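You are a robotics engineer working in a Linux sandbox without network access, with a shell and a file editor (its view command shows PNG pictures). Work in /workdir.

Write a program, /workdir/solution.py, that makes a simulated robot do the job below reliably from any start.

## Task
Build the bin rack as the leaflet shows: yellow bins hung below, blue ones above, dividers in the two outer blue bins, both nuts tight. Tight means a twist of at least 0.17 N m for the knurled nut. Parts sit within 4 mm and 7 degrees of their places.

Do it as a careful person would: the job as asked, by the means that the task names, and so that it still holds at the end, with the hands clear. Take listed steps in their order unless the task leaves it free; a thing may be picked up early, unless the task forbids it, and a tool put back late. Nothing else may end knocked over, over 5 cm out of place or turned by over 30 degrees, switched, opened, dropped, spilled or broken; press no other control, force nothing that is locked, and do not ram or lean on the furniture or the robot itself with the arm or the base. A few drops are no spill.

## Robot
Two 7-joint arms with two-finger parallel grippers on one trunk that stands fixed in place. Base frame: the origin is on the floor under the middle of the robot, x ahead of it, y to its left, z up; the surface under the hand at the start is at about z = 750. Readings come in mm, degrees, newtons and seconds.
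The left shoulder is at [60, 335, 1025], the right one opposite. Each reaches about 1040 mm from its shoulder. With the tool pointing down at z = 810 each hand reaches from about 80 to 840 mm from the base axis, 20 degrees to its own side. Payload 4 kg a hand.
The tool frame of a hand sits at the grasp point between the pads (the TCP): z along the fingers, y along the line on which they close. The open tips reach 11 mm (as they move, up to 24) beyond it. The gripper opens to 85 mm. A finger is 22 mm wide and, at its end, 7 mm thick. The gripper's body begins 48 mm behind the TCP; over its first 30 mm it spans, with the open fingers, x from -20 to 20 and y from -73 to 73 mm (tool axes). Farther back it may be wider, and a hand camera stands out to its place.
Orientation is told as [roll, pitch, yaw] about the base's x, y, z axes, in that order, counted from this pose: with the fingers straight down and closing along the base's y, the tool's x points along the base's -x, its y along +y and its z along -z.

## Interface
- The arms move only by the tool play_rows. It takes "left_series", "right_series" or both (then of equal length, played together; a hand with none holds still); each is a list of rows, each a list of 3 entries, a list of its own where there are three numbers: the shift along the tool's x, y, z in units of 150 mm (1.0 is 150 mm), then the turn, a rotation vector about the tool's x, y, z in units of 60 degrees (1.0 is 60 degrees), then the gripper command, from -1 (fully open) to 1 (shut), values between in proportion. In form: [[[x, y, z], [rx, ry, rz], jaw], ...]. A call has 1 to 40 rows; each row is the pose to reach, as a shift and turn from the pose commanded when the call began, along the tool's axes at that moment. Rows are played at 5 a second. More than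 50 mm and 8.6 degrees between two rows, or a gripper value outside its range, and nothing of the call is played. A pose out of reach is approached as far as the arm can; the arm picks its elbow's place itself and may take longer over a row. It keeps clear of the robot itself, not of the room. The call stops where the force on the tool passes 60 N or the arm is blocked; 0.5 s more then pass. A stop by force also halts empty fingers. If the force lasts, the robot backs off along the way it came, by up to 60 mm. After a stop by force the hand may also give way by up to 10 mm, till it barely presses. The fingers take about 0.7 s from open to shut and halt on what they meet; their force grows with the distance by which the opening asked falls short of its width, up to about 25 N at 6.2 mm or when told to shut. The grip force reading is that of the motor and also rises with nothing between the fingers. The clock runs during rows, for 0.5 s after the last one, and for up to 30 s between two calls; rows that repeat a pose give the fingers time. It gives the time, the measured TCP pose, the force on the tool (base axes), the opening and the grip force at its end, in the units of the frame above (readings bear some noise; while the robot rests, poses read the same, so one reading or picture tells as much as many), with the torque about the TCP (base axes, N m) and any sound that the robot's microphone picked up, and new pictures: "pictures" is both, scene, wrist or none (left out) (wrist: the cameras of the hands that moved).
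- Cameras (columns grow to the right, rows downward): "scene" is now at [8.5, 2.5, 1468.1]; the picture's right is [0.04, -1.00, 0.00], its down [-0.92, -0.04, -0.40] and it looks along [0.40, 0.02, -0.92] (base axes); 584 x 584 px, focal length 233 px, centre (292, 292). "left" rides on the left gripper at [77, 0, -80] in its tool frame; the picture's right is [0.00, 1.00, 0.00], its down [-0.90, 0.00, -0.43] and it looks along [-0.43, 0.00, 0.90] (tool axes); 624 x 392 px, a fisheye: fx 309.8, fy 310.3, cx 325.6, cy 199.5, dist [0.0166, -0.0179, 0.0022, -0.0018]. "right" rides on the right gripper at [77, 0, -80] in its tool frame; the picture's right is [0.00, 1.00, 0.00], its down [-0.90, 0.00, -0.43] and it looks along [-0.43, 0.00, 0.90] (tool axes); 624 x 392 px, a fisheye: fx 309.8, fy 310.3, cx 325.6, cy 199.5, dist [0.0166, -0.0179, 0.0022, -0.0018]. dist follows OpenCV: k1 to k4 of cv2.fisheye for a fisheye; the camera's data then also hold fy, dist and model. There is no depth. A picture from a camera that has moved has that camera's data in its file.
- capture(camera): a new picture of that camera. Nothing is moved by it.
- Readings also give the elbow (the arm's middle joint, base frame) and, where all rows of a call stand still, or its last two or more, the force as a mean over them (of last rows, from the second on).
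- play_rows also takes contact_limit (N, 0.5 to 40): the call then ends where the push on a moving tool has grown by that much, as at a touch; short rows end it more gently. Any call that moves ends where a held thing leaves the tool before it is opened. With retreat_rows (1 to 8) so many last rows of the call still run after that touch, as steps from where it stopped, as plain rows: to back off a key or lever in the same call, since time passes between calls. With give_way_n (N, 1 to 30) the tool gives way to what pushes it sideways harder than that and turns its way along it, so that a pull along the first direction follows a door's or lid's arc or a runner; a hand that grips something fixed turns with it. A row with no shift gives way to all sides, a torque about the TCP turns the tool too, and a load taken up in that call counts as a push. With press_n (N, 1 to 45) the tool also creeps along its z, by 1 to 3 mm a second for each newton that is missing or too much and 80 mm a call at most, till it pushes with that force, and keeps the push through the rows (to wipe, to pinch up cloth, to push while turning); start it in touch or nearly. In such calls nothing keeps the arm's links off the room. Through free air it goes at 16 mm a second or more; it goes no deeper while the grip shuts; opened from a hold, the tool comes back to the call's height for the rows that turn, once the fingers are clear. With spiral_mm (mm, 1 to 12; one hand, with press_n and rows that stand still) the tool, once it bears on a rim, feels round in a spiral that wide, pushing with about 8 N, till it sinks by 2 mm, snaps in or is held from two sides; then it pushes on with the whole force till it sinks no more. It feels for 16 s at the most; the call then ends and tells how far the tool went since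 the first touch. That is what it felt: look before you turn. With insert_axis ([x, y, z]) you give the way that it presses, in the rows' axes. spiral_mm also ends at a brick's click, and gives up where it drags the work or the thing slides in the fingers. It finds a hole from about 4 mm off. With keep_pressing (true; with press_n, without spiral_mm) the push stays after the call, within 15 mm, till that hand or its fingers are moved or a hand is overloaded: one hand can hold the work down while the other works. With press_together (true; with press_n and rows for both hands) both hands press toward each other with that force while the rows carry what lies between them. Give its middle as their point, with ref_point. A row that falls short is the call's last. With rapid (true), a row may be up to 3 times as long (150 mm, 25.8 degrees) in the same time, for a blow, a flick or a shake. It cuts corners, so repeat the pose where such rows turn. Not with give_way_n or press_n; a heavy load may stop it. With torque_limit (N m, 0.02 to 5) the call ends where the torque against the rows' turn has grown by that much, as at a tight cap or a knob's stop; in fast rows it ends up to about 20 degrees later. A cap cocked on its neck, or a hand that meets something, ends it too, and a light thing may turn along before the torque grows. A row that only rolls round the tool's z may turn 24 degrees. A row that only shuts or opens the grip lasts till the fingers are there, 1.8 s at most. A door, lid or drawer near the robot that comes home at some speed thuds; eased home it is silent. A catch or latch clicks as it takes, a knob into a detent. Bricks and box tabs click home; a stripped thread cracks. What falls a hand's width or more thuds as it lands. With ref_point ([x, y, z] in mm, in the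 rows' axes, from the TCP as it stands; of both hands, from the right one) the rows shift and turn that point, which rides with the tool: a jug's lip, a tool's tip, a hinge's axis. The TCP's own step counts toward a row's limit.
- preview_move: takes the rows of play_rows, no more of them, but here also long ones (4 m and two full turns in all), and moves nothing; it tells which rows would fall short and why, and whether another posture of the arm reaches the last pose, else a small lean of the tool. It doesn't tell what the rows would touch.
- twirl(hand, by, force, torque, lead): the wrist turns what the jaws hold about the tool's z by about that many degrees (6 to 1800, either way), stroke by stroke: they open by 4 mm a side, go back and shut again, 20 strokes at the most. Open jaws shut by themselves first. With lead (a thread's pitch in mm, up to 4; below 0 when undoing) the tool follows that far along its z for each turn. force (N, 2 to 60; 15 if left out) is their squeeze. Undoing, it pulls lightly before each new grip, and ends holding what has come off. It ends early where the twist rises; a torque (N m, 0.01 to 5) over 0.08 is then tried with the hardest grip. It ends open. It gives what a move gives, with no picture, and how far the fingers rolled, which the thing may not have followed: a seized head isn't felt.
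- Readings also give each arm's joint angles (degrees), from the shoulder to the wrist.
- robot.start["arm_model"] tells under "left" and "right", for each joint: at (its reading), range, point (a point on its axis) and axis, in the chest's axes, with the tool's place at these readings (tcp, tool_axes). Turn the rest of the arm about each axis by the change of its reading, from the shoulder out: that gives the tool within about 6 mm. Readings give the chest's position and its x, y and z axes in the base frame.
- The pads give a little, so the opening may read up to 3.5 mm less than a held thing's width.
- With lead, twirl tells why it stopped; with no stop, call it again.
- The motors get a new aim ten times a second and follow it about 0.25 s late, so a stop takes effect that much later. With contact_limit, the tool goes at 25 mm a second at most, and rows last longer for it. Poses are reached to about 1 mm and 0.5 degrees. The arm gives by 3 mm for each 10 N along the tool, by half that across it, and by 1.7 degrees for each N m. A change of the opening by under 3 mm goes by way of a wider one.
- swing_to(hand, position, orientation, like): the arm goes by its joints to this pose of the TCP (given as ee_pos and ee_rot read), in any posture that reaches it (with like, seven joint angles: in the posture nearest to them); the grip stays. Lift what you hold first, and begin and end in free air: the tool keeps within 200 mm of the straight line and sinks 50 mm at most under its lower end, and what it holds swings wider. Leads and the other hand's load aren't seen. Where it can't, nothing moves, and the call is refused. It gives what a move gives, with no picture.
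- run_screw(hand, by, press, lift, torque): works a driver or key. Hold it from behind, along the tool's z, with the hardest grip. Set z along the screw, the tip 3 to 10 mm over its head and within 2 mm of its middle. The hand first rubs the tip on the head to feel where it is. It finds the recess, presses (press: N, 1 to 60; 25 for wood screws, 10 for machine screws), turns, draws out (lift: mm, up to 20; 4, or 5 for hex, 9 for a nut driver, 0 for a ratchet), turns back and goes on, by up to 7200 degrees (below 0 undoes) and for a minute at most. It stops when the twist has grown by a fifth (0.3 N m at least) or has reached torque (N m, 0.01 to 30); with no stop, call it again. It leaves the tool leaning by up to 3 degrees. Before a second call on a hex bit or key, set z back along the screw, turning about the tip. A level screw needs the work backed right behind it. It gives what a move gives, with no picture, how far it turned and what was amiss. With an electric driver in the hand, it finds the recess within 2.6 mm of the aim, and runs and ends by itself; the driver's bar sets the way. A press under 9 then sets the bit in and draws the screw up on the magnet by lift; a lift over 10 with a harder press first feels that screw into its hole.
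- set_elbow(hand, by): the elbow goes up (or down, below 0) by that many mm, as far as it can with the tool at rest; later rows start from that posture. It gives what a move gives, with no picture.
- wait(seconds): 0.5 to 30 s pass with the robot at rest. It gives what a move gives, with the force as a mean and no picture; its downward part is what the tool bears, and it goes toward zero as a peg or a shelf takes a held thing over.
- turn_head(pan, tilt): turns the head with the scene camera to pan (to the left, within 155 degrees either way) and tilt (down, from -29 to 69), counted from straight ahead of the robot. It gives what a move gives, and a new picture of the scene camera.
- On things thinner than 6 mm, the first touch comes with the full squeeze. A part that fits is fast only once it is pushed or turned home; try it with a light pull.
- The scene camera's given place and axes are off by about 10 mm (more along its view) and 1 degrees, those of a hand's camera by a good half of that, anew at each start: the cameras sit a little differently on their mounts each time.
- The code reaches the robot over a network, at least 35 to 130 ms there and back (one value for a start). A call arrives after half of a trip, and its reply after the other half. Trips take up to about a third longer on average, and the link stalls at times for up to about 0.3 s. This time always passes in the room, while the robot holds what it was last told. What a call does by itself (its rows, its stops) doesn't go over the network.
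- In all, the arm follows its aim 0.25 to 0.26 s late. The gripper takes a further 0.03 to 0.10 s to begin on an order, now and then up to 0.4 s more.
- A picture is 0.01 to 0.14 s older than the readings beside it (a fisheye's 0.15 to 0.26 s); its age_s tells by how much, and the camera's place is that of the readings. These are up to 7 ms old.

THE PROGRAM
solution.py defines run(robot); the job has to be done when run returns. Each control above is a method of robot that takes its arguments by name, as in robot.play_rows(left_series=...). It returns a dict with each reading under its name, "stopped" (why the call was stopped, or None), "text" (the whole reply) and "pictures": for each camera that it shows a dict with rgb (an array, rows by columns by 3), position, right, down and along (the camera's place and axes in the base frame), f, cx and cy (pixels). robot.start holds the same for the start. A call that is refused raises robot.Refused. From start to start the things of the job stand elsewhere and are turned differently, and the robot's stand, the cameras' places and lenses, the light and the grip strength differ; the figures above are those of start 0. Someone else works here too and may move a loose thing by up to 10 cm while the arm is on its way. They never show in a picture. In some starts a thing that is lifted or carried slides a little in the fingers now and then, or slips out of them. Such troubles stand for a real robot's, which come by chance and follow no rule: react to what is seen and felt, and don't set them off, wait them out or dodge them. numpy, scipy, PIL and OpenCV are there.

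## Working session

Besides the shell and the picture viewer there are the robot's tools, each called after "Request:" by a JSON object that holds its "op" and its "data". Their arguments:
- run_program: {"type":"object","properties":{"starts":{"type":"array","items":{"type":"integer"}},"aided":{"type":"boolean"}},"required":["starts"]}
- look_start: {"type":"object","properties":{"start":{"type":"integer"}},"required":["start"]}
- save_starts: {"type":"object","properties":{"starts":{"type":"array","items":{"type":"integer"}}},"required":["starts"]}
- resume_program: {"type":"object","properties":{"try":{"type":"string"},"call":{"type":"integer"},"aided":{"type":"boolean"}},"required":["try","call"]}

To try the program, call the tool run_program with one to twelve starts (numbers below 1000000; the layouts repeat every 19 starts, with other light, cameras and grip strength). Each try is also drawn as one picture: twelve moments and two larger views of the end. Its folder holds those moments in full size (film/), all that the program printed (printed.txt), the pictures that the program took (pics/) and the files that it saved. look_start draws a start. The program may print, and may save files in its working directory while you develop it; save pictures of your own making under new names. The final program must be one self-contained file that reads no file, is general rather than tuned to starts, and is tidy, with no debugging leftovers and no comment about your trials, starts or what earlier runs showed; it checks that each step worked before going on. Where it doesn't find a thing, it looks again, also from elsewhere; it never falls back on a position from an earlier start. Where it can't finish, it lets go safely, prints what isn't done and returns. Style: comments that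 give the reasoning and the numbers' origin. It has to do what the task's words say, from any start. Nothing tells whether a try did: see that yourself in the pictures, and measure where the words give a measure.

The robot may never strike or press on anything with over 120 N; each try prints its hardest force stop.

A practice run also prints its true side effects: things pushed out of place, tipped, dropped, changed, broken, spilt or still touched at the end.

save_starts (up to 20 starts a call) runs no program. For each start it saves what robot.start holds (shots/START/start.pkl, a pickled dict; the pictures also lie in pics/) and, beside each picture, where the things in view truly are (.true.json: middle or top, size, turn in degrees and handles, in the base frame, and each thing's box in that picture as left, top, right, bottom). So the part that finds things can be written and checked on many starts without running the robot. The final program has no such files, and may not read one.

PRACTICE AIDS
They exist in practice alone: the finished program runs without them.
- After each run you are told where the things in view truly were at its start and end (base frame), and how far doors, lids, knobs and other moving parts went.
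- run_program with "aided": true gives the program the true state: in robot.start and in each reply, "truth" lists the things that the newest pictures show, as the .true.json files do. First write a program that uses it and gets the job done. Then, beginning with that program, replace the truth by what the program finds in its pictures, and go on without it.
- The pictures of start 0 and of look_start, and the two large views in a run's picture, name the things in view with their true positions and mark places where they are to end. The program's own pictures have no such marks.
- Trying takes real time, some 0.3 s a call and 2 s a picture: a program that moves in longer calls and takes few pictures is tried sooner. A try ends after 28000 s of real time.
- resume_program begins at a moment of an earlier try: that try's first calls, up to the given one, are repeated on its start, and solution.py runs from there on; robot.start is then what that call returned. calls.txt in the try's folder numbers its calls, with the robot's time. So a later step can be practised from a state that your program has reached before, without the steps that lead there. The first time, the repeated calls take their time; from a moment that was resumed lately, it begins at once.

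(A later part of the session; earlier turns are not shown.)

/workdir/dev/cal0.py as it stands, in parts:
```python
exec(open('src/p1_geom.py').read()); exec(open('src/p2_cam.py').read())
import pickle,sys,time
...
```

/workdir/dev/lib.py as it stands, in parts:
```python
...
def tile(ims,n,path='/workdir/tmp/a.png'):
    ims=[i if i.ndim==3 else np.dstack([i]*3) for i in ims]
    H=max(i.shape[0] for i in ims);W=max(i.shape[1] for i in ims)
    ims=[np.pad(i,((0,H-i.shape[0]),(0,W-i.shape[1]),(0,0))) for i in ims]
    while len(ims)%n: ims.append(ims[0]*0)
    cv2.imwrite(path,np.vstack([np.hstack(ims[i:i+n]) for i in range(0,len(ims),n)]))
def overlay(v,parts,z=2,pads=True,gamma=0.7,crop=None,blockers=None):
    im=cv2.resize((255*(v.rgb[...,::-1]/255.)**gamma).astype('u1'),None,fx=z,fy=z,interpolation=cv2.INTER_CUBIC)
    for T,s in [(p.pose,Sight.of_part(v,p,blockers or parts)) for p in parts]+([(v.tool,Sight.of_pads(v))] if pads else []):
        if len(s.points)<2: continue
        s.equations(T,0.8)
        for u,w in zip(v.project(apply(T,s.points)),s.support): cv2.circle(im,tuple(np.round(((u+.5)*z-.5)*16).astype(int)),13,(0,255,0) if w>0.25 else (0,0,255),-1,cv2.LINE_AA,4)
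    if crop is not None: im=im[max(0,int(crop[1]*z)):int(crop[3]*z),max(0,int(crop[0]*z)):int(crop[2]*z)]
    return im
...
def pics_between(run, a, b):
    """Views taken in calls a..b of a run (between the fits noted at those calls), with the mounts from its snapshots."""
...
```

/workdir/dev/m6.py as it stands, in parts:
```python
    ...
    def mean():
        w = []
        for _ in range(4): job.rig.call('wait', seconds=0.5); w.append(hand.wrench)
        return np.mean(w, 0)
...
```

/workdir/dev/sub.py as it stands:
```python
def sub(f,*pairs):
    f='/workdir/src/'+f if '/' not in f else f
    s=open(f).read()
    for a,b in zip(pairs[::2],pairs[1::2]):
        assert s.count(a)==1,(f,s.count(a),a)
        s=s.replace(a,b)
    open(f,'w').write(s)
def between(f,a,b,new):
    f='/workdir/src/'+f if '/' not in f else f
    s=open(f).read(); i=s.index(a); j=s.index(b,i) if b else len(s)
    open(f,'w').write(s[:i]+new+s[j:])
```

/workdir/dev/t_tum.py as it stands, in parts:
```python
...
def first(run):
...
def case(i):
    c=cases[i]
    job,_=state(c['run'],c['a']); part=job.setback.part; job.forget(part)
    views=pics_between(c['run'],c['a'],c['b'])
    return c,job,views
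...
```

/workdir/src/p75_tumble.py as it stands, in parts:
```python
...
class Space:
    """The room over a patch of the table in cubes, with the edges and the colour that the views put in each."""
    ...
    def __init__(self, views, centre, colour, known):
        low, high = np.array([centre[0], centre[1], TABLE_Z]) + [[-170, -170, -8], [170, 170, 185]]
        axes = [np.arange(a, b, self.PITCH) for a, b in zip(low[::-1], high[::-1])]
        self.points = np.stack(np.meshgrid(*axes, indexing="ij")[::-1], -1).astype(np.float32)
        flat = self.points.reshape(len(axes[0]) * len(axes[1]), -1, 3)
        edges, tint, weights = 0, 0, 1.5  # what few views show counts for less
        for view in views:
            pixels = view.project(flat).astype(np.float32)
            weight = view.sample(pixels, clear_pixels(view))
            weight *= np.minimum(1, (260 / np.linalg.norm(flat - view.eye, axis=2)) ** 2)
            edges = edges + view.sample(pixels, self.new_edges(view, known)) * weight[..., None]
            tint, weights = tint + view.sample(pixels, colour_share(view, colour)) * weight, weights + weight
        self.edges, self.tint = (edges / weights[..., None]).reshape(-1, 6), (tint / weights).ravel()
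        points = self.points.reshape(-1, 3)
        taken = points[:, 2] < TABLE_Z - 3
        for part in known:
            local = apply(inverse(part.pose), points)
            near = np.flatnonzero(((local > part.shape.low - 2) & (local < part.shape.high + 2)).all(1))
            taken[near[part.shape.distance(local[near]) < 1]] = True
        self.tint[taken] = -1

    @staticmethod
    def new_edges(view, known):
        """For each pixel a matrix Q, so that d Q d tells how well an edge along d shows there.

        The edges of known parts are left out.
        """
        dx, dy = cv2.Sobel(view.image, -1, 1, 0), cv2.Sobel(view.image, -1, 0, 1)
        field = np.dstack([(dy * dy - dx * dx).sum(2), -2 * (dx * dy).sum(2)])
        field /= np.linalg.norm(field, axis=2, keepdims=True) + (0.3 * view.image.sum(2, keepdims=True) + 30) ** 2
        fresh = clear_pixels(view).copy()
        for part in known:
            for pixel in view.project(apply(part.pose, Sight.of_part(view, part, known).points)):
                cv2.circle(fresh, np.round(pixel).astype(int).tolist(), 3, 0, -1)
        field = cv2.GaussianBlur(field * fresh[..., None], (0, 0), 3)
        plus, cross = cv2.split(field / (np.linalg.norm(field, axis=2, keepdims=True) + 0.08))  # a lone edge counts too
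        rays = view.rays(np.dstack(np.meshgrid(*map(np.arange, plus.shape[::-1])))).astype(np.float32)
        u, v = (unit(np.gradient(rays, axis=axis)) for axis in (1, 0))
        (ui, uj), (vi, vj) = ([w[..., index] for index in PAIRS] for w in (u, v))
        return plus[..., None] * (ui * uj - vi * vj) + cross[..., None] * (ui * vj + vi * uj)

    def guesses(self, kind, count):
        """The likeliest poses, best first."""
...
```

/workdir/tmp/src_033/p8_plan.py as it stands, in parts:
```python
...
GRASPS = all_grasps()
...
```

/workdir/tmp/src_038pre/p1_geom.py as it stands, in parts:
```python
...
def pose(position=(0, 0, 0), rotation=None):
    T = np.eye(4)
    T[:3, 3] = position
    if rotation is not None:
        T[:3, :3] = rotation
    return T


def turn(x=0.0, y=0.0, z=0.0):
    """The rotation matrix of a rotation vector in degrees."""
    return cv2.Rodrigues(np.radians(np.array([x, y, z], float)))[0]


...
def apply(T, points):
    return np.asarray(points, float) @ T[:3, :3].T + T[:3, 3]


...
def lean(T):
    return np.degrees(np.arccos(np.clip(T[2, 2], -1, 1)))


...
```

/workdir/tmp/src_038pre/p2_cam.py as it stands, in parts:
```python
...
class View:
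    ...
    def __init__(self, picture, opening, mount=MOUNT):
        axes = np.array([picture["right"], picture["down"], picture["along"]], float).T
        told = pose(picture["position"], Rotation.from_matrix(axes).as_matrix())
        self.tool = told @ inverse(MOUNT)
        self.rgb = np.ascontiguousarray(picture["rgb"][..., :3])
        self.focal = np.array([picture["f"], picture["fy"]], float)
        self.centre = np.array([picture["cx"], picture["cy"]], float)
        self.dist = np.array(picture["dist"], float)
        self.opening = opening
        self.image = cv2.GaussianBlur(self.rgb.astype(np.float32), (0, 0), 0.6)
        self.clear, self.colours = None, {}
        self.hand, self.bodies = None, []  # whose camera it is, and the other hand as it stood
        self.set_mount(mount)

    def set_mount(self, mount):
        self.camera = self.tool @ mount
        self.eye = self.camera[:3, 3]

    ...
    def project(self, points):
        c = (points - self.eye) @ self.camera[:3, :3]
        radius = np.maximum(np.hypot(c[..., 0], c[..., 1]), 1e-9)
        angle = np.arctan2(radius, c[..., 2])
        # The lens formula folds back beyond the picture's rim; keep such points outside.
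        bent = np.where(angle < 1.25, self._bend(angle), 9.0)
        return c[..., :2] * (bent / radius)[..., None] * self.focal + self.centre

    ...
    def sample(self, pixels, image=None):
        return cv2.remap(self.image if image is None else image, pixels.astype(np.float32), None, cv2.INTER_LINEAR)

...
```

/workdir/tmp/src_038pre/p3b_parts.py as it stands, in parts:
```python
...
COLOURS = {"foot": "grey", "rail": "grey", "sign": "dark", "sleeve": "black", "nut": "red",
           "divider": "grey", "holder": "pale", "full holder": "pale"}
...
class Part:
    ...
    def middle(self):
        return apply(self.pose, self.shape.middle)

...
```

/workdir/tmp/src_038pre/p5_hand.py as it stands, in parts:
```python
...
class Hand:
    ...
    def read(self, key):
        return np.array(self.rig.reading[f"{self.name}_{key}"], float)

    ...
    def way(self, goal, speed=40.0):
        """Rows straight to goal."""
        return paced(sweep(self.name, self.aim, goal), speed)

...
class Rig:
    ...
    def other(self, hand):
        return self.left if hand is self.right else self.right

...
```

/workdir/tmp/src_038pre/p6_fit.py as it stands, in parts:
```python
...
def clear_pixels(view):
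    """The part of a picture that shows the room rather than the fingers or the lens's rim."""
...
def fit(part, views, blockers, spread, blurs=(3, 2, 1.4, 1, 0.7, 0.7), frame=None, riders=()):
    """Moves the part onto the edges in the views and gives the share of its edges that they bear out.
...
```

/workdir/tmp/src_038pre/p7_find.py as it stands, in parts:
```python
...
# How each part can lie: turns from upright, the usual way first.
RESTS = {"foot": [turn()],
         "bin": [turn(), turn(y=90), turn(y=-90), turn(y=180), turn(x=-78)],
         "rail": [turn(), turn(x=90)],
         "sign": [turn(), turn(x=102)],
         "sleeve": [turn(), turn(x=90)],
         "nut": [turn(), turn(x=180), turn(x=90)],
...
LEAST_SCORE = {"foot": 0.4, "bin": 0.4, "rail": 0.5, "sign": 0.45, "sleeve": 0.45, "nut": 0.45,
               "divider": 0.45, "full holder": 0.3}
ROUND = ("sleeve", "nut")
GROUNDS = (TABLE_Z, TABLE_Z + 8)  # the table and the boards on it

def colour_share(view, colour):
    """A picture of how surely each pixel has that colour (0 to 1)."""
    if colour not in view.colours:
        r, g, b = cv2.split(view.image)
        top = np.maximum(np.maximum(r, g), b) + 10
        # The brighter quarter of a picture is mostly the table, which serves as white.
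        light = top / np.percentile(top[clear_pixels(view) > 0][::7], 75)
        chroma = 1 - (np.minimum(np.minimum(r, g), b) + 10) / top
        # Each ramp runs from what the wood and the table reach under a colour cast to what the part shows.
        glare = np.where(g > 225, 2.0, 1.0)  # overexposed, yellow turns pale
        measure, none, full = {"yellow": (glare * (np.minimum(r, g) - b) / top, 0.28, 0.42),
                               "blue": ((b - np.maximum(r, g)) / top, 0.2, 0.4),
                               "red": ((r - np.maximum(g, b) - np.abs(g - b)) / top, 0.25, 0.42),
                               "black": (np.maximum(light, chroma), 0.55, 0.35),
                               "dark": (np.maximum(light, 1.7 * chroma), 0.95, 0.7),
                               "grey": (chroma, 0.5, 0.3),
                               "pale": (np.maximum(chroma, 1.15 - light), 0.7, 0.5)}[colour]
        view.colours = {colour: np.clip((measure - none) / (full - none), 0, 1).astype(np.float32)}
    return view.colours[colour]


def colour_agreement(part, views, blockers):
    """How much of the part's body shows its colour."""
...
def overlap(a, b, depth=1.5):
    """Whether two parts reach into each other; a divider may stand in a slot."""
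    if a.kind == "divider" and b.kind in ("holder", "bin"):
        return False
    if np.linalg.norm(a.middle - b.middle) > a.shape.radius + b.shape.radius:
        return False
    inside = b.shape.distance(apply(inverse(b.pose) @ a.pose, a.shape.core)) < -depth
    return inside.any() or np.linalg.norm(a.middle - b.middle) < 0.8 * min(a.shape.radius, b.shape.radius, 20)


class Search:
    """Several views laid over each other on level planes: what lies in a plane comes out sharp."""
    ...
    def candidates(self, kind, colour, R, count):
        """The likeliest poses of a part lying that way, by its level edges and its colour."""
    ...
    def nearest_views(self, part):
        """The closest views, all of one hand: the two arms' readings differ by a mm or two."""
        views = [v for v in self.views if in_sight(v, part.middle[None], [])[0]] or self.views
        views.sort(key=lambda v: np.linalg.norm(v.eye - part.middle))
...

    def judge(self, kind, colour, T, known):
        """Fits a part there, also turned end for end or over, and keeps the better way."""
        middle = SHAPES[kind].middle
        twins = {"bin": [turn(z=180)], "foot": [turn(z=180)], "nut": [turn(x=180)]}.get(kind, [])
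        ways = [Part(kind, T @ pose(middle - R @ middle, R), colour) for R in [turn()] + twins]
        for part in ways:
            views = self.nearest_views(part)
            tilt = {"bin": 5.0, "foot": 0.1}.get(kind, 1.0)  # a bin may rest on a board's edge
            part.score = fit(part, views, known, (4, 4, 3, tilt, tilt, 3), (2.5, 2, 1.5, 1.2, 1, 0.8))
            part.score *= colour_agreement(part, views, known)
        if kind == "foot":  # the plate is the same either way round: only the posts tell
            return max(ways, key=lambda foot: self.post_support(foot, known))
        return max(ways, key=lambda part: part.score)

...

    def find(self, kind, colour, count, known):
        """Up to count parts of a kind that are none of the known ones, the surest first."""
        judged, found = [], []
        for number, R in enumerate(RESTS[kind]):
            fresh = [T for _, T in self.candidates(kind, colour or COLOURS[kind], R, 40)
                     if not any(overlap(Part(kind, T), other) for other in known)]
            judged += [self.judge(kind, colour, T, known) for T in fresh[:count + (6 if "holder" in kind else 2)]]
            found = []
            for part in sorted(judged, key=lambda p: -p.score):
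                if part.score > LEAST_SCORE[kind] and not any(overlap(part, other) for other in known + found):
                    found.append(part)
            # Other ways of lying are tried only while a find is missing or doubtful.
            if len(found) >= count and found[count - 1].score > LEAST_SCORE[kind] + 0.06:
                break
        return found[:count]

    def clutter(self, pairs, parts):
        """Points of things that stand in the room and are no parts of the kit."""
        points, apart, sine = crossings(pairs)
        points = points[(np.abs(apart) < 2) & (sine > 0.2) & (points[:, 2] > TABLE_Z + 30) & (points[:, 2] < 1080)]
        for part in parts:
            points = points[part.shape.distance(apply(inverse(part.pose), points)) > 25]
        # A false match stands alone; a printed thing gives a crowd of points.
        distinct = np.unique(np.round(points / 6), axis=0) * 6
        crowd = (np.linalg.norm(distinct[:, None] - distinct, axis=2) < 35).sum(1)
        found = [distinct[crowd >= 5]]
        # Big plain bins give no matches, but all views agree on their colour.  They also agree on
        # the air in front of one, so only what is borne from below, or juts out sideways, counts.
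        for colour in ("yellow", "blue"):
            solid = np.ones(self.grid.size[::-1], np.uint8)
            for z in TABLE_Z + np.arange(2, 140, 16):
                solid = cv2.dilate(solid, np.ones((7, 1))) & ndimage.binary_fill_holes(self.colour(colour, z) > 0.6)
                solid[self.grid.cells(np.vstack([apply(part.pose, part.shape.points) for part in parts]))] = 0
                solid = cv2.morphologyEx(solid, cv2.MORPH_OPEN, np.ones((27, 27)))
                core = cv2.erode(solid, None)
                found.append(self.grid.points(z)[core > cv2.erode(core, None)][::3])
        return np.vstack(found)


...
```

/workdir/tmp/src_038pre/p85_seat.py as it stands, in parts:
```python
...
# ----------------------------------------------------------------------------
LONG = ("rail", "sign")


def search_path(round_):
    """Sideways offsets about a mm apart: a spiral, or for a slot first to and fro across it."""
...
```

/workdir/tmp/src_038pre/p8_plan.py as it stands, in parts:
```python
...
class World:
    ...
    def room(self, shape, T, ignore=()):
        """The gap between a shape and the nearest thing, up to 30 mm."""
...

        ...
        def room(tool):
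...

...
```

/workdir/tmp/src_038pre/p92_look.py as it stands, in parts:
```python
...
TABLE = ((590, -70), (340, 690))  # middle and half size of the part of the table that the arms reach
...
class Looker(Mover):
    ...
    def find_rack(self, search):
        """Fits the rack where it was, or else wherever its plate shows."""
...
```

View /workdir/tmp/a.png

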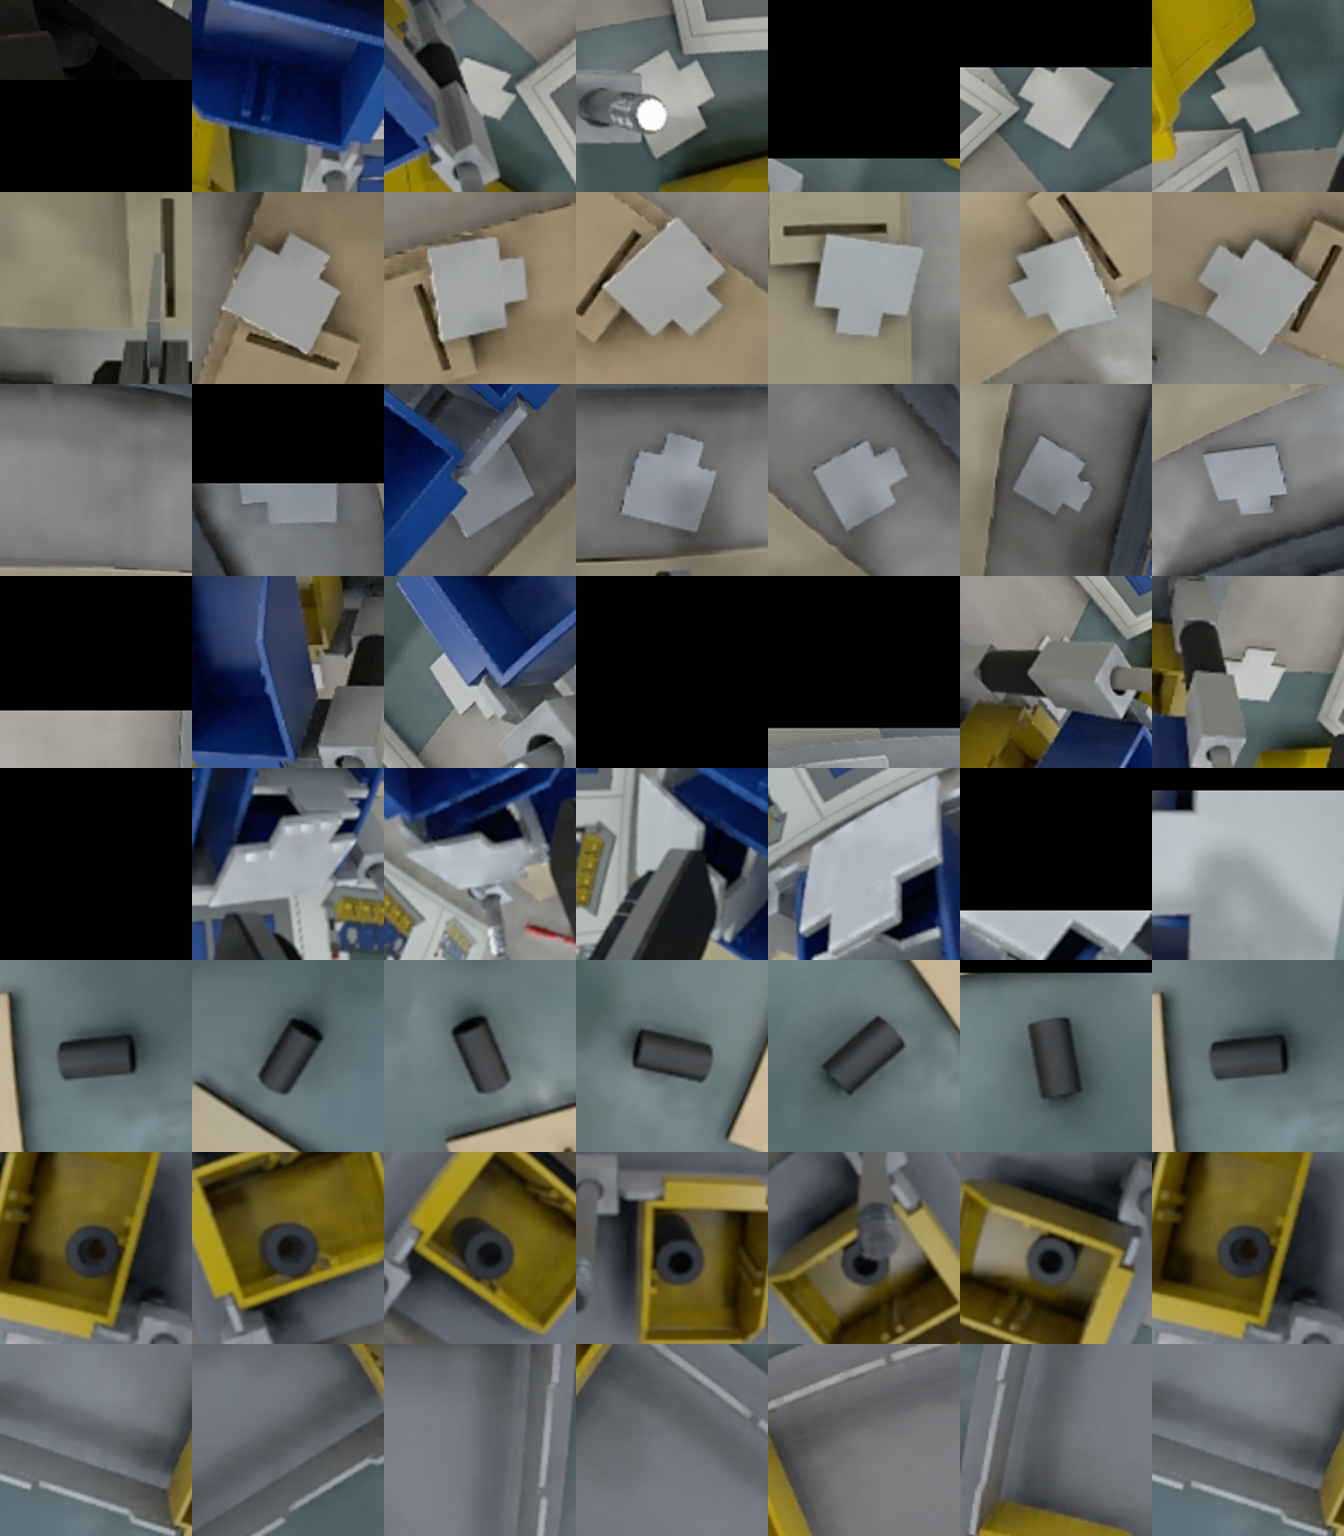

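```bash
cd /workdir; export OMP_NUM_THREADS=1; cat tmp/t1.txt | tail -6 | cut -c1-140; python - <<'E'
__name__='x'
exec(open('dev/t_tum.py').read())
def top(v): return v.image.max(2)+10
for i in (10,14,37,15,3):
    c,job,views=case(i); old,_=first(c['run']); old=[v for v in old if v.hand.name==views[-1].hand.name]
    p=np.array(c['truth']['centre'],float)
    def at(v,q):
        u=v.project(q[None]); return v.sample(u[None])[0,0].round().astype(int).tolist() if v.sample(u[None],clear_pixels(v))[0,0]>.9 else None
    print(i,'ref close',[int(np.percentile(top(v)[clear_pixels(v)>0],75)) for v in views],'survey',[int(np.percentile(top(v)[clear_pixels(v)>0],75)) for v in old])
    print('  sleeve',[at(v,p) for v in views])
    q=p+[0,35,-10]; print('  ground close',[at(v,q) for v in views],'\n  survey',[at(v,q) for v in old if at(v,q)])
E
```

```text
32 divider 7 tilt 90 t 2 6 3
  T 
  F 0.44 old 0.42 #28 d176 l141 s436 | 0.40 old 0.35 #22 d125 l82 s443 | 0.39 old 0.39 #10 d202 l95 s448 | 0.38 old 0.37 #15 d184 l30 s412
41 divider 7 tilt 78 t 3 7 2
  T 
  F 0.48 old 0.22 #27 d102 l134 s294 | 0.44 old 0.15 #19 d83 l88 s353 | 0.43 old 0.40 #3 d186 l105 s372 | 0.41 old 0.34 #26 d189 l71 s376
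10 ref close [135, 121, 127, 128, 121, 118] survey [196, 220, 159, 181, 194, 227, 200, 194, 202, 173]
  sleeve [[44, 47, 50], [47, 50, 53], [53, 56, 58], [53, 56, 58], [53, 56, 60], [51, 53, 55]]
  ground close [[68, 84, 88], [63, 81, 86], [83, 99, 103], [71, 87, 90], [65, 83, 85], [62, 80, 82]] 
  survey [[55, 77, 82], [58, 78, 79], [44, 58, 60], [47, 63, 63]]
14 ref close [142, 151, 141, 147, 129, 132] survey [197, 202, 156, 194, 217, 223, 191, 185, 205, 184]
  sleeve [[70, 75, 81], [75, 80, 88], [67, 71, 73], [70, 74, 79], None, None]
  ground close [[102, 122, 130], [99, 124, 134], [108, 131, 131], [112, 132, 138], None, None] 
  survey [[82, 111, 121], [90, 108, 110], [69, 95, 98], [66, 91, 98], [69, 98, 108], [87, 112, 121], [74, 101, 110]]
37 ref close [137, 159, 131, 132, 131, 137, 136] survey [139, 153, 139, 150, 147, 157, 129, 139, 141, 148]
  sleeve [[8, 9, 11], None, None, [39, 43, 48], [39, 43, 48], [37, 41, 46], [26, 30, 34]]
  ground close [None, None, None, [125, 129, 125], [117, 119, 116], [113, 115, 112], [107, 107, 103]] 
  survey [[135, 139, 137], [112, 113, 107], [125, 125, 124], [119, 119, 116], [132, 133, 130]]
15 ref close [132, 125, 126, 126, 116, 131] survey [137, 148, 138, 132, 142, 139, 124, 131, 129, 139]
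  sleeve [[31, 33, 35], [37, 40, 42], [41, 44, 47], [37, 39, 42], [32, 34, 37], [31, 34, 37]]
  ground close [[116, 112, 104], [108, 100, 88], [110, 110, 102], [114, 110, 100], [111, 108, 100], [105, 104, 97]] 
  survey [[125, 119, 110], [123, 124, 119], [124, 119, 111], [115, 118, 114]]
3 ref close [164, 161, 142, 139, 109, 119] survey [170, 186, 140, 191, 170, 193, 179, 160, 188, 133]
  sleeve [[53, 55, 57], [0, 1, 1], [52, 53, 58], [53, 55, 57], [44, 46, 50], [37, 39, 42]]
  ground close [[55, 70, 75], [50, 66, 71], [70, 88, 93], [72, 90, 93], [59, 77, 83], [65, 86, 92]] 
  survey [[59, 76, 80], [69, 89, 95], [65, 88, 96], [72, 93, 99], [57, 75, 79]]
```

```bash
cd /workdir; export OMP_NUM_THREADS=1; ls surv | tr '\n' ' '; cat dev/t_find.py; python - <<'E'
__name__='x'
exec(open('dev/t_tum.py').read())
def top(v): return v.image.max(2)+10
for i in (10,14,3):
    c,job,views=case(i); old,_=first(c['run']); old=[v for v in old if v.hand.name==views[-1].hand.name]
    for q in (75,90,96): print(i,q,[int(np.percentile(top(v)[clear_pixels(v)>0],q)) for v in views],'survey',[int(np.percentile(top(v)[clear_pixels(v)>0],q)) for v in old])
E
```

```text
0.pkl 1.pkl 10.pkl 11.pkl 12.pkl 13.pkl 14.pkl 15.pkl 16.pkl 17.pkl 18.pkl 2.pkl 3.pkl 4.pkl 5.pkl 6.pkl 7.pkl 8.pkl 9.pkl import sys; sys.path.insert(0,'dev')
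from lib import *
cv2.setNumThreads(1)
M=pickle.load(open('tmp/mounts2.pkl','rb'))
for s in map(int,sys.argv[1:]):
    V=survey(s); P=truth(s); D=[p for p in P if p.kind=='divider']; P.append(Part('full holder',pose((D[0].pose[:3,3]+D[1].pose[:3,3])/2,D[0].pose[:3,:3])))
    for h in V:
        for v in V[h]: v.set_mount(M[s,h])
    views=V['left']+V['right']; S=Search(views,(590,-70),(340,690)); known=[]; out=f'{s}: '; t=time.time()
    for kind,col,need in KIT:
        F=S.find(kind,col,need,known); known+=F; bad=''
        for p in F:
            d=min([np.linalg.norm((p.middle-q.middle)[:2])+(0 if kind not in('bin','foot') or abs((heading(p.pose)-heading(q.pose)+180)%360-180)<5 else 50) for q in P if q.kind==kind]+[999])
            if d>4 and kind!='nut': bad+=' BAD%.0f(%.0f,%.0f)'%(d,*p.middle[:2])
            if lean(p.pose)>4: bad+=' L%.0f'%lean(p.pose)
        out+=f"{kind[:3]} {'' if len(F)==need else '!%d '%len(F)}{min([p.score for p in F]+[9]):.2f}{bad} "
    C=S.clutter(matched_rays(V['left'])+matched_rays(V['right']),known)
    pickle.dump(([(p.kind,p.pose,p.colour) for p in known],C),open(f'tmp/world{s}.pkl','wb'))
    print(out,len(C),'%.0fs'%(time.time()-t),flush=True)
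10 75 [135, 121, 127, 128, 121, 118] survey [196, 220, 159, 181, 194, 227, 200, 194, 202, 173]
10 90 [192, 174, 197, 197, 146, 139] survey [214, 235, 197, 195, 206, 243, 212, 213, 210, 212]
10 96 [199, 187, 211, 206, 173, 165] survey [224, 264, 208, 205, 218, 255, 225, 223, 223, 262]
14 75 [142, 151, 141, 147, 129, 132] survey [197, 202, 156, 194, 217, 223, 191, 185, 205, 184]
14 90 [172, 182, 173, 182, 143, 149] survey [223, 216, 205, 209, 232, 244, 215, 216, 222, 248]
14 96 [202, 209, 214, 207, 168, 168] survey [237, 225, 223, 223, 246, 255, 245, 263, 245, 264]
3 75 [164, 161, 142, 139, 109, 119] survey [170, 186, 140, 191, 170, 193, 179, 160, 188, 133]
3 90 [185, 192, 192, 207, 162, 161] survey [195, 207, 197, 209, 181, 211, 205, 200, 198, 191]
3 96 [197, 202, 205, 217, 175, 194] survey [206, 264, 263, 241, 189, 222, 222, 215, 218, 254]
```

```bash
cd /workdir; export OMP_NUM_THREADS=1; python - <<'E'
exec(open('dev/sub.py').read())
sub('p2_cam.py','''        self.image = cv2.GaussianBlur(self.rgb.astype(np.float32), (0, 0), 0.6)
''','','''    def set_mount(self, mount):''','''    @functools.cached_property
    def image(self):
        return cv2.GaussianBlur(self.rgb.astype(np.float32), (0, 0), 0.6)

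    def packed(self):
        """A copy without the bulky pictures derived from it."""
        view = copy.copy(self)
        view.__dict__.pop("image", None)
        view.clear, view.colours = None, {}
        return view

    def set_mount(self, mount):''')
sub('p7_find.py',
'''RESTS = {"foot": [turn()],
         "bin": [turn(), turn(y=90), turn(y=-90), turn(y=180), turn(x=-78)],
         "rail": [turn(), turn(x=90)],
         "sign": [turn(), turn(x=102)],
''','''SLOPES = (0, 3, -3, 8, -8)  # a long part may have one end on a board or on the rack
RESTS = {"foot": [turn()],
         "bin": [turn(), turn(y=90), turn(y=-90), turn(y=180), turn(x=-78)],
         "rail": [turn(y=slope) @ turn(x=roll) for slope in SLOPES for roll in (0, 90, 55)],
         "sign": [turn(y=slope) @ turn(x=roll) for slope in SLOPES for roll in (0, 102, 55)],
''',
'''ROUND = ("sleeve", "nut")
''','''ROUND, LONG = ("sleeve", "nut"), ("rail", "sign")
''',
'''        # The brighter quarter of a picture is mostly the table, which serves as white.
        light = top / np.percentile(top[clear_pixels(view) > 0][::7], 75)
''','''        # The brighter quarter of a picture is mostly the table, which serves as white; beside
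        # black, which has to be told from a dark mat that may fill the picture, only its brightest bit.
        light = top / np.percentile(top[clear_pixels(view) > 0][::7], 92 if colour == "black" else 75)
''',
'''    return inside.any() or np.linalg.norm(a.middle - b.middle) < 0.8 * min(a.shape.radius, b.shape.radius, 20)
''','''    if a.kind in ROUND and b.kind == "bin":  # it may have fallen into it
        return inside.mean() > 0.2
    return inside.any() or np.linalg.norm(a.middle - b.middle) < 0.8 * min(a.shape.radius, b.shape.radius, 20)
''',
'''    def judge(self, kind, colour, T, known):
        """Fits a part there, also turned end for end or over, and keeps the better way."""
''','''    def judge(self, kind, colour, T, known, tilt):
        """Fits a part there, also turned end for end or over, and keeps the better way."""
''',
'''            tilt = {"bin": 5.0, "foot": 0.1}.get(kind, 1.0)  # a bin may rest on a board's edge
''','')
between('p7_find.py','    def find(self, kind, colour, count, known):','    def clutter(','''    def attempts(self, kind, colour, count, known):
        """Fitted parts for one way of lying after the other."""
        tilt = {"bin": 5.0, "foot": 0.1}.get(kind, 1.0)  # a bin may rest on a board's edge
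        for R in RESTS[kind]:
            fresh = [T for _, T in self.candidates(kind, colour, R, 40)
                     if not any(overlap(Part(kind, T), other) for other in known)]
            yield [self.judge(kind, colour, T, known, tilt) for T in fresh[:count + (6 if "holder" in kind else 2)]]

    def find(self, kind, colour, count, known, sure=0.06):
        """Up to count parts of a kind that are none of the known ones, the surest first.

        Other ways of lying are tried only till the finds pass the least score by sure.
        """
        judged, found = [], []
        for parts in self.attempts(kind, colour or COLOURS[kind], count, known):
            judged, found = judged + parts, []
            for part in sorted(judged, key=lambda p: -p.score):
                if part.score > LEAST_SCORE[kind] and not any(overlap(part, other) for other in known + found):
                    found.append(part)
            if len(found) >= count and found[count - 1].score > LEAST_SCORE[kind] + sure:
                break
        return found[:count]

''')
sub('p85_seat.py','''LONG = ("rail", "sign")


''','')
sub('p75_tumble.py','''            weight *= np.minimum(1, (260 / np.linalg.norm(flat - view.eye, axis=2)) ** 2)
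''','''            distance = np.linalg.norm(flat - view.eye, axis=2)
            weight *= np.minimum(1, (260 / distance) ** 2) * (distance < view.sample(pixels, self.depths(view, known)))
''','''    @staticmethod
    def new_edges(''','''    @staticmethod
    def depths(view, known):
        """For each pixel a distance beyond which the known parts hide the room."""
        picture = np.full(view.rgb.shape[:2], 2000, np.float32)
        solids = [apply(part.pose, solid.corners) for part in known + view.bodies for solid in part.shape.solids]
        for corners in sorted(solids, key=lambda c: -np.linalg.norm(c - view.eye, axis=1).max()):
            pixels = view.project(corners)
            if np.abs(pixels).max() < 1000:
                cv2.fillConvexPoly(picture, cv2.convexHull(pixels.astype(np.int32)),
                                   np.linalg.norm(corners - view.eye, axis=1).max())
        return picture

    @staticmethod
    def new_edges(''')
open('src/p75_tumble.py','a').write('''

class Hunt(Search):
    """A search for parts that went astray near a spot.

    first: the first views of the table with the parts in them, or None.
    """

    def __init__(self, views, centre, half_size, near, first):
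        super().__init__(views, centre, half_size)
        self.near, self.first = near, first

    @functools.cached_property
    def earlier(self):
        return Search([view.packed() for view in self.first[0]], (0, 0), (1, 1))

    def staleness(self, part):
        """What showed there from the first, where no such part lay, is a pen or the leaflet's print."""
        if not self.first or any(p.kind == part.kind and overlap(part, p) for p in self.first[1]):
            return 0.0
        twin = Part(part.kind, part.pose, part.colour)
        views = self.earlier.nearest_views(twin)
        score = fit(twin, views, self.first[1], np.ones(6), (2, 1.2, 0.8))
        return score * colour_agreement(twin, views, self.first[1])

    def judge(self, kind, colour, T, known, tilt):
        if kind not in GRASPS:
            return super().judge(kind, colour, T, known, tilt)
        part = Part(kind, T, colour)
        spread = (4, 4, 4, 15, 2, 2) if kind in LONG else (4, 4, 4, 12, 12, 12)
        fit(part, self.nearest_views(part), known, spread, (5, 4, 3, 2.5, 2, 1.5), T @ pose(part.shape.middle))
        part = max((super(Hunt, self).judge(kind, colour, start, known, 3.0) for start in (T, part.pose)),
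                   key=lambda way: way.score)
        part.score *= part.seen / (part.seen + 8)  # a few edge samples fit by chance
        if part.score > LEAST_SCORE[kind] - 0.1:
            part.score -= 0.5 * self.staleness(part)
        return part

    def attempts(self, kind, colour, count, known):
        yield from super().attempts(kind, colour, count, known)
        if kind in GRASPS and kind not in LONG:
            guesses = Space(self.views, self.near, colour, known).guesses(kind, 25)
            yield [self.judge(kind, colour, T, known, 0) for T in guesses]
''')
E
cat > dev/t_hunt.py <<'E'
__name__='x'
exec(open('/workdir/dev/t_tum.py').read())
cv2.setNumThreads(1)
for i in map(int,sys.argv[1:]):
    c,job,views=case(i); known=job.world.parts; kind=c['kind']; t=time.time()
    old,oldparts=first(c['run']); H=Hunt(views,c['at'][:2],(230,230),c['at'],(old,oldparts)); job.find_rack(H)
    tc=np.array(c['truth']['centre'] if c['truth'] else (776,-35,762)); out=[]
    for k,parts in enumerate(H.attempts(kind,c['colour'],1,known)):
        out+=[(p.score,k,np.linalg.norm(p.middle-tc),lean(p.pose),p.seen) for p in parts if not any(overlap(p,o) for o in known)]
        if kind in LONG and out and max(out)[0]>0.62: break
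    out.sort(reverse=True); tilt=c['truth']['tilt'] if c['truth'] else 48
    ok=lambda o:o[2]<9 and min(abs(o[3]-tilt),abs(180-o[3]-tilt) if kind=='sleeve' else 99)<9
    f=lambda l:' | '.join('%.2f #%d d%.0f l%.0f s%.0f'%o for o in l)
    print(i,kind,'tilt',tilt,'%ds'%(time.time()-t),' T',f([o for o in out if ok(o)][:1]),'   F',f([o for o in out if not ok(o)][:2]),flush=True)
E
(python dev/t_hunt.py 2 12 16 21 22 29 30 31 32 41 3 4 10 14 15 17 26 37 23 > tmp/t1.txt 2>&1 &) ; timeout 570 python dev/t_hunt.py 6 7 11 24 5 9 27 0 18 > tmp/t2.txt 2>&1; cat tmp/t1.txt tmp/t2.txt | cut -c1-140
```

```text
Traceback (most recent call last):
  File "/workdir/dev/t_hunt.py", line 2, in <module>
    exec(open('/workdir/dev/t_tum.py').read())
    ~~~~^^^^^^^^^^^^^^^^^^^^^^^^^^^^^^^^^^^^^^
  File "<string>", line 1, in <module>
  File "<string>", line 2, in <module>
  File "/workdir/src/p75_tumble.py", line 117, in <module>
    class Hunt(Search):
               ^^^^^^
NameError: name 'Search' is not defined
Traceback (most recent call last):
  File "/workdir/dev/t_hunt.py", line 2, in <module>
    exec(open('/workdir/dev/t_tum.py').read())
    ~~~~^^^^^^^^^^^^^^^^^^^^^^^^^^^^^^^^^^^^^^
  File "<string>", line 1, in <module>
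  File "<string>", line 2, in <module>
  File "/workdir/src/p75_tumble.py", line 117, in <module>
    class Hunt(Search):
               ^^^^^^
NameError: name 'Search' is not defined
```

```bash
cd /workdir; export OMP_NUM_THREADS=1; mv src/p7_find.py src/p7a_find.py; mv src/p75_tumble.py src/p7b_tumble.py; mv src/p8_plan.py src/p8a_plan.py; mv src/p85_seat.py src/p8b_seat.py; LC_ALL=C ls src
(python dev/t_hunt.py 2 12 16 21 22 29 30 31 32 41 3 4 10 14 15 17 26 37 23 > tmp/t1.txt 2>&1 &) ; timeout 570 python dev/t_hunt.py 6 7 11 24 5 9 27 0 18 > tmp/t2.txt 2>&1; cat tmp/t1.txt tmp/t2.txt | cut -c1-140
```

```text
p1_geom.py
p2_cam.py
p3a_shape.py
p3b_parts.py
p4_arm.py
p5_hand.py
p6_fit.py
p7a_find.py
p7b_tumble.py
p8a_plan.py
p8b_seat.py
p90_job.py
p92_look.py
p94_work.py
p96_nut.py
p98_job.py
2 divider tilt 90 9s  T 0.82 #1 d1 l90 s267    F 0.54 #2 d266 l77 s248 | 0.49 #2 d229 l85 s261
12 divider tilt 90 10s  T 0.84 #2 d1 l90 s516    F 0.56 #1 d13 l91 s516 | 0.33 #2 d79 l89 s516
16 divider tilt 107 10s  T 0.66 #1 d1 l107 s546    F 0.38 #2 d146 l29 s410 | 0.32 #2 d145 l166 s373
21 divider tilt 3 14s  T 0.74 #0 d1 l2 s344    F 0.59 #2 d1 l91 s387 | 0.58 #2 d1 l91 s380
22 divider tilt 90 11s  T 0.67 #1 d0 l90 s500    F 0.33 #2 d83 l89 s408 | 0.33 #2 d59 l79 s393
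29 divider tilt 3 11s  T 0.69 #0 d3 l3 s342    F 0.60 #2 d3 l89 s389 | 0.55 #2 d5 l92 s320
30 divider tilt 90 10s  T 0.83 #2 d1 l91 s524    F 0.35 #2 d119 l164 s446 | 0.34 #2 d101 l25 s442
31 divider tilt 7 11s  T 0.68 #0 d2 l6 s356    F 0.59 #2 d2 l91 s392 | 0.35 #2 d75 l76 s471
32 divider tilt 90 11s  T     F 0.34 #2 d153 l26 s430 | 0.34 #2 d107 l89 s471
41 divider tilt 78 11s  T     F 0.48 #2 d318 l86 s268 | 0.41 #2 d293 l42 s304
3 sleeve tilt 0 11s  T 0.84 #0 d2 l0 s366    F 0.35 #2 d229 l83 s206 | 0.34 #2 d214 l80 s173
4 sleeve tilt 0 4s  T 0.84 #2 d2 l0 s365    F 0.34 #1 d254 l78 s185 | 0.29 #2 d6 l29 s368
10 sleeve tilt 90 5s  T 0.73 #2 d1 l90 s350    F 0.41 #0 d3 l33 s368 | 0.33 #1 d186 l100 s307
14 sleeve tilt 90 5s  T 0.44 #1 d2 l90 s246    F 0.39 #2 d2 l74 s246 | 0.35 #2 d2 l53 s246
15 sleeve tilt 90 5s  T 0.78 #2 d1 l88 s349    F 0.41 #0 d10 l14 s368 | 0.34 #0 d13 l6 s333
17 sleeve tilt 3 5s  T 0.75 #0 d2 l3 s293    F 0.38 #2 d5 l15 s256 | 0.33 #2 d7 l19 s320
26 sleeve tilt 0 4s  T 0.80 #0 d1 l0 s365    F 0.43 #2 d4 l10 s367 | 0.35 #2 d160 l82 s150
37 sleeve tilt 90 5s  T 0.64 #1 d3 l90 s300    F 0.52 #2 d4 l77 s296 | 0.48 #2 d4 l69 s296
23 nut tilt 48 6s  T 0.44 #3 d3 l50 s121    F 0.76 #2 d2 l61 s156 | 0.45 #3 d5 l111 s157
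6 bin tilt 25 34s  T 0.55 #5 d2 l25 s1194    F 0.34 #5 d2 l133 s1002 | 0.31 #5 d20 l154 s906
7 bin tilt 26 42s  T 0.60 #5 d1 l26 s1256    F 0.65 #5 d97 l47 s1140 | 0.65 #5 d97 l47 s1140
11 bin tilt 26 42s  T 0.62 #5 d1 l26 s1348    F 0.48 #5 d8 l127 s1162 | 0.41 #3 d291 l179 s180
24 rail tilt 58 6s  T 0.63 #1 d2 l58 s2073    F 0.34 #1 d169 l84 s1842 | 0.23 #1 d167 l91 s1606
5 rail tilt 90 6s  T 0.76 #1 d2 l90 s2023    F 0.51 #1 d66 l89 s1588 | 0.44 #1 d20 l91 s1718
9 rail tilt 0 6s  T 0.70 #0 d1 l0 s2074    F 0.20 #0 d171 l14 s1345 | 0.19 #0 d174 l14 s1538
27 rail tilt 90 6s  T 0.72 #1 d2 l89 s1798    F 0.51 #1 d68 l90 s2025 | 0.23 #0 d29 l2 s2066
0 bin tilt 0 36s  T 0.79 #0 d1 l0 s1359    F 0.56 #3 d7 l176 s1138 | 0.52 #5 d5 l172 s1149
18 bin tilt 0 36s  T 0.72 #0 d1 l1 s1402    F 0.56 #5 d9 l179 s1145 | 0.55 #3 d8 l176 s1162
```

```bash
cd /workdir; export OMP_NUM_THREADS=1; (timeout 560 python dev/t_find.py 0 1 2 3 4 5 6 7 8 9 > tmp/f1.txt 2>&1 &); cat > tmp/x.py <<'E'
__name__='x'
exec(open('/workdir/dev/t_tum.py').read())
ims=[]
for i,ext in ((2,0),(41,0),(41,30),(32,30)):
    c,job,views=case(i); known=job.world.parts; kind=c['kind']; t=time.time()
    if ext:
        txt=open(f"runs/{c['run']}/dev.txt").read()
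        b=min(int(m) for m in re.findall(r'\n#(\d+) t\d+ refit',txt) if int(m)>c['b']); views=pics_between(c['run'],c['a'],b)
    old,oldparts=first(c['run']); H=Hunt(views,*(TABLE if ext else (c['at'][:2],(230,230))),c['at'],(old,oldparts))
    P=[p for ps in H.attempts(kind,c['colour'],1,known) for p in ps if not any(overlap(p,o) for o in known)]
    P.sort(key=lambda p:-p.score); print(i,len(views),c['truth']['centre'],[(p.middle.astype(int).tolist(),round(p.score,2),int(lean(p.pose))) for p in P[:4]],time.time()-t)
    v=H.nearest_views(P[0])[0]; ims.append(overlay(v,[P[0]],z=1,pads=False))
tile(ims,2)
E
python tmp/x.py
```

```text
2 7 [723.0, -91.0, 751.0] [([722, -91, 750], np.float64(0.81), 90), ([497, 46, 784], np.float64(0.54), 77), ([539, 38, 795], np.float64(0.49), 85), ([515, 20, 821], np.float64(0.42), 140)] 12.604553461074829
41 7 [686.0, 122.0, 889.0] [([583, -153, 768], np.float64(0.46), 86), ([584, -135, 787], np.float64(0.4), 42), ([575, -150, 772], np.float64(0.36), 47), ([831, 139, 773], np.float64(0.35), 152)] 11.960202693939209
41 24 [686.0, 122.0, 889.0] [([684, 121, 888], np.float64(0.68), 78), ([828, 145, 778], np.float64(0.35), 31), ([808, 144, 804], np.float64(0.34), 91), ([831, 161, 781], np.float64(0.33), 93)] 21.722808837890625
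32 8 [775.0, 102.0, 751.0] [([776, 100, 749], np.float64(0.7), 90), ([863, 59, 780], np.float64(0.37), 6), ([831, 244, 762], np.float64(0.34), 26), ([828, 189, 778], np.float64(0.34), 86)] 14.386946201324463
```

View /workdir/tmp/a.png

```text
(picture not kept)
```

```bash
cd /workdir; cat tmp/f1.txt; ls src; pgrep -af python | head
```

```text
0: foo 0.69 bin 0.66 bin 0.47 nut 0.75 sle 0.80 sig 0.70 rai 0.61 ful 0.59  1072 43s
1: foo 0.70 bin 0.58 bin 0.49 nut 0.87 sle 0.87 sig 0.84 rai 0.77 ful 0.45  998 42s
2: foo 0.78 bin 0.61 bin 0.55 nut 0.87 sle 0.77 sig 0.74 rai 0.73 ful 0.58  403 43s
3: foo 0.69 bin 0.64 L9 bin 0.56 nut 0.75 sle 0.65 sig 0.65 rai 0.65 ful 0.66  728 42s
4: foo 0.72 bin 0.66 L10 bin 0.64 nut 0.89 sle 0.80 sig 0.80 rai 0.77 ful 0.59  776 43s
5: foo 0.73 bin 0.72 L10 bin 0.48 nut 0.89 sle 0.93 sig 0.83 rai 0.77 ful 0.63  1097 39s
6: foo 0.65 bin 0.58 bin 0.54 nut 0.85 sle 0.86 sig 0.74 rai 0.70 ful 0.43  838 46s
7: foo 0.62 bin 0.63 L6 bin 0.49 nut 0.78 sle 0.83 sig 0.76 rai 0.70 ful 0.59  884 46s
p1_geom.py
p2_cam.py
p3a_shape.py
p3b_parts.py
p4_arm.py
p5_hand.py
p6_fit.py
p7a_find.py
p7b_tumble.py
p8a_plan.py
p8b_seat.py
p90_job.py
p92_look.py
p94_work.py
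p96_nut.py
p98_job.py
7973 timeout 560 python dev/t_find.py 0 1 2 3 4 5 6 7 8 9
```

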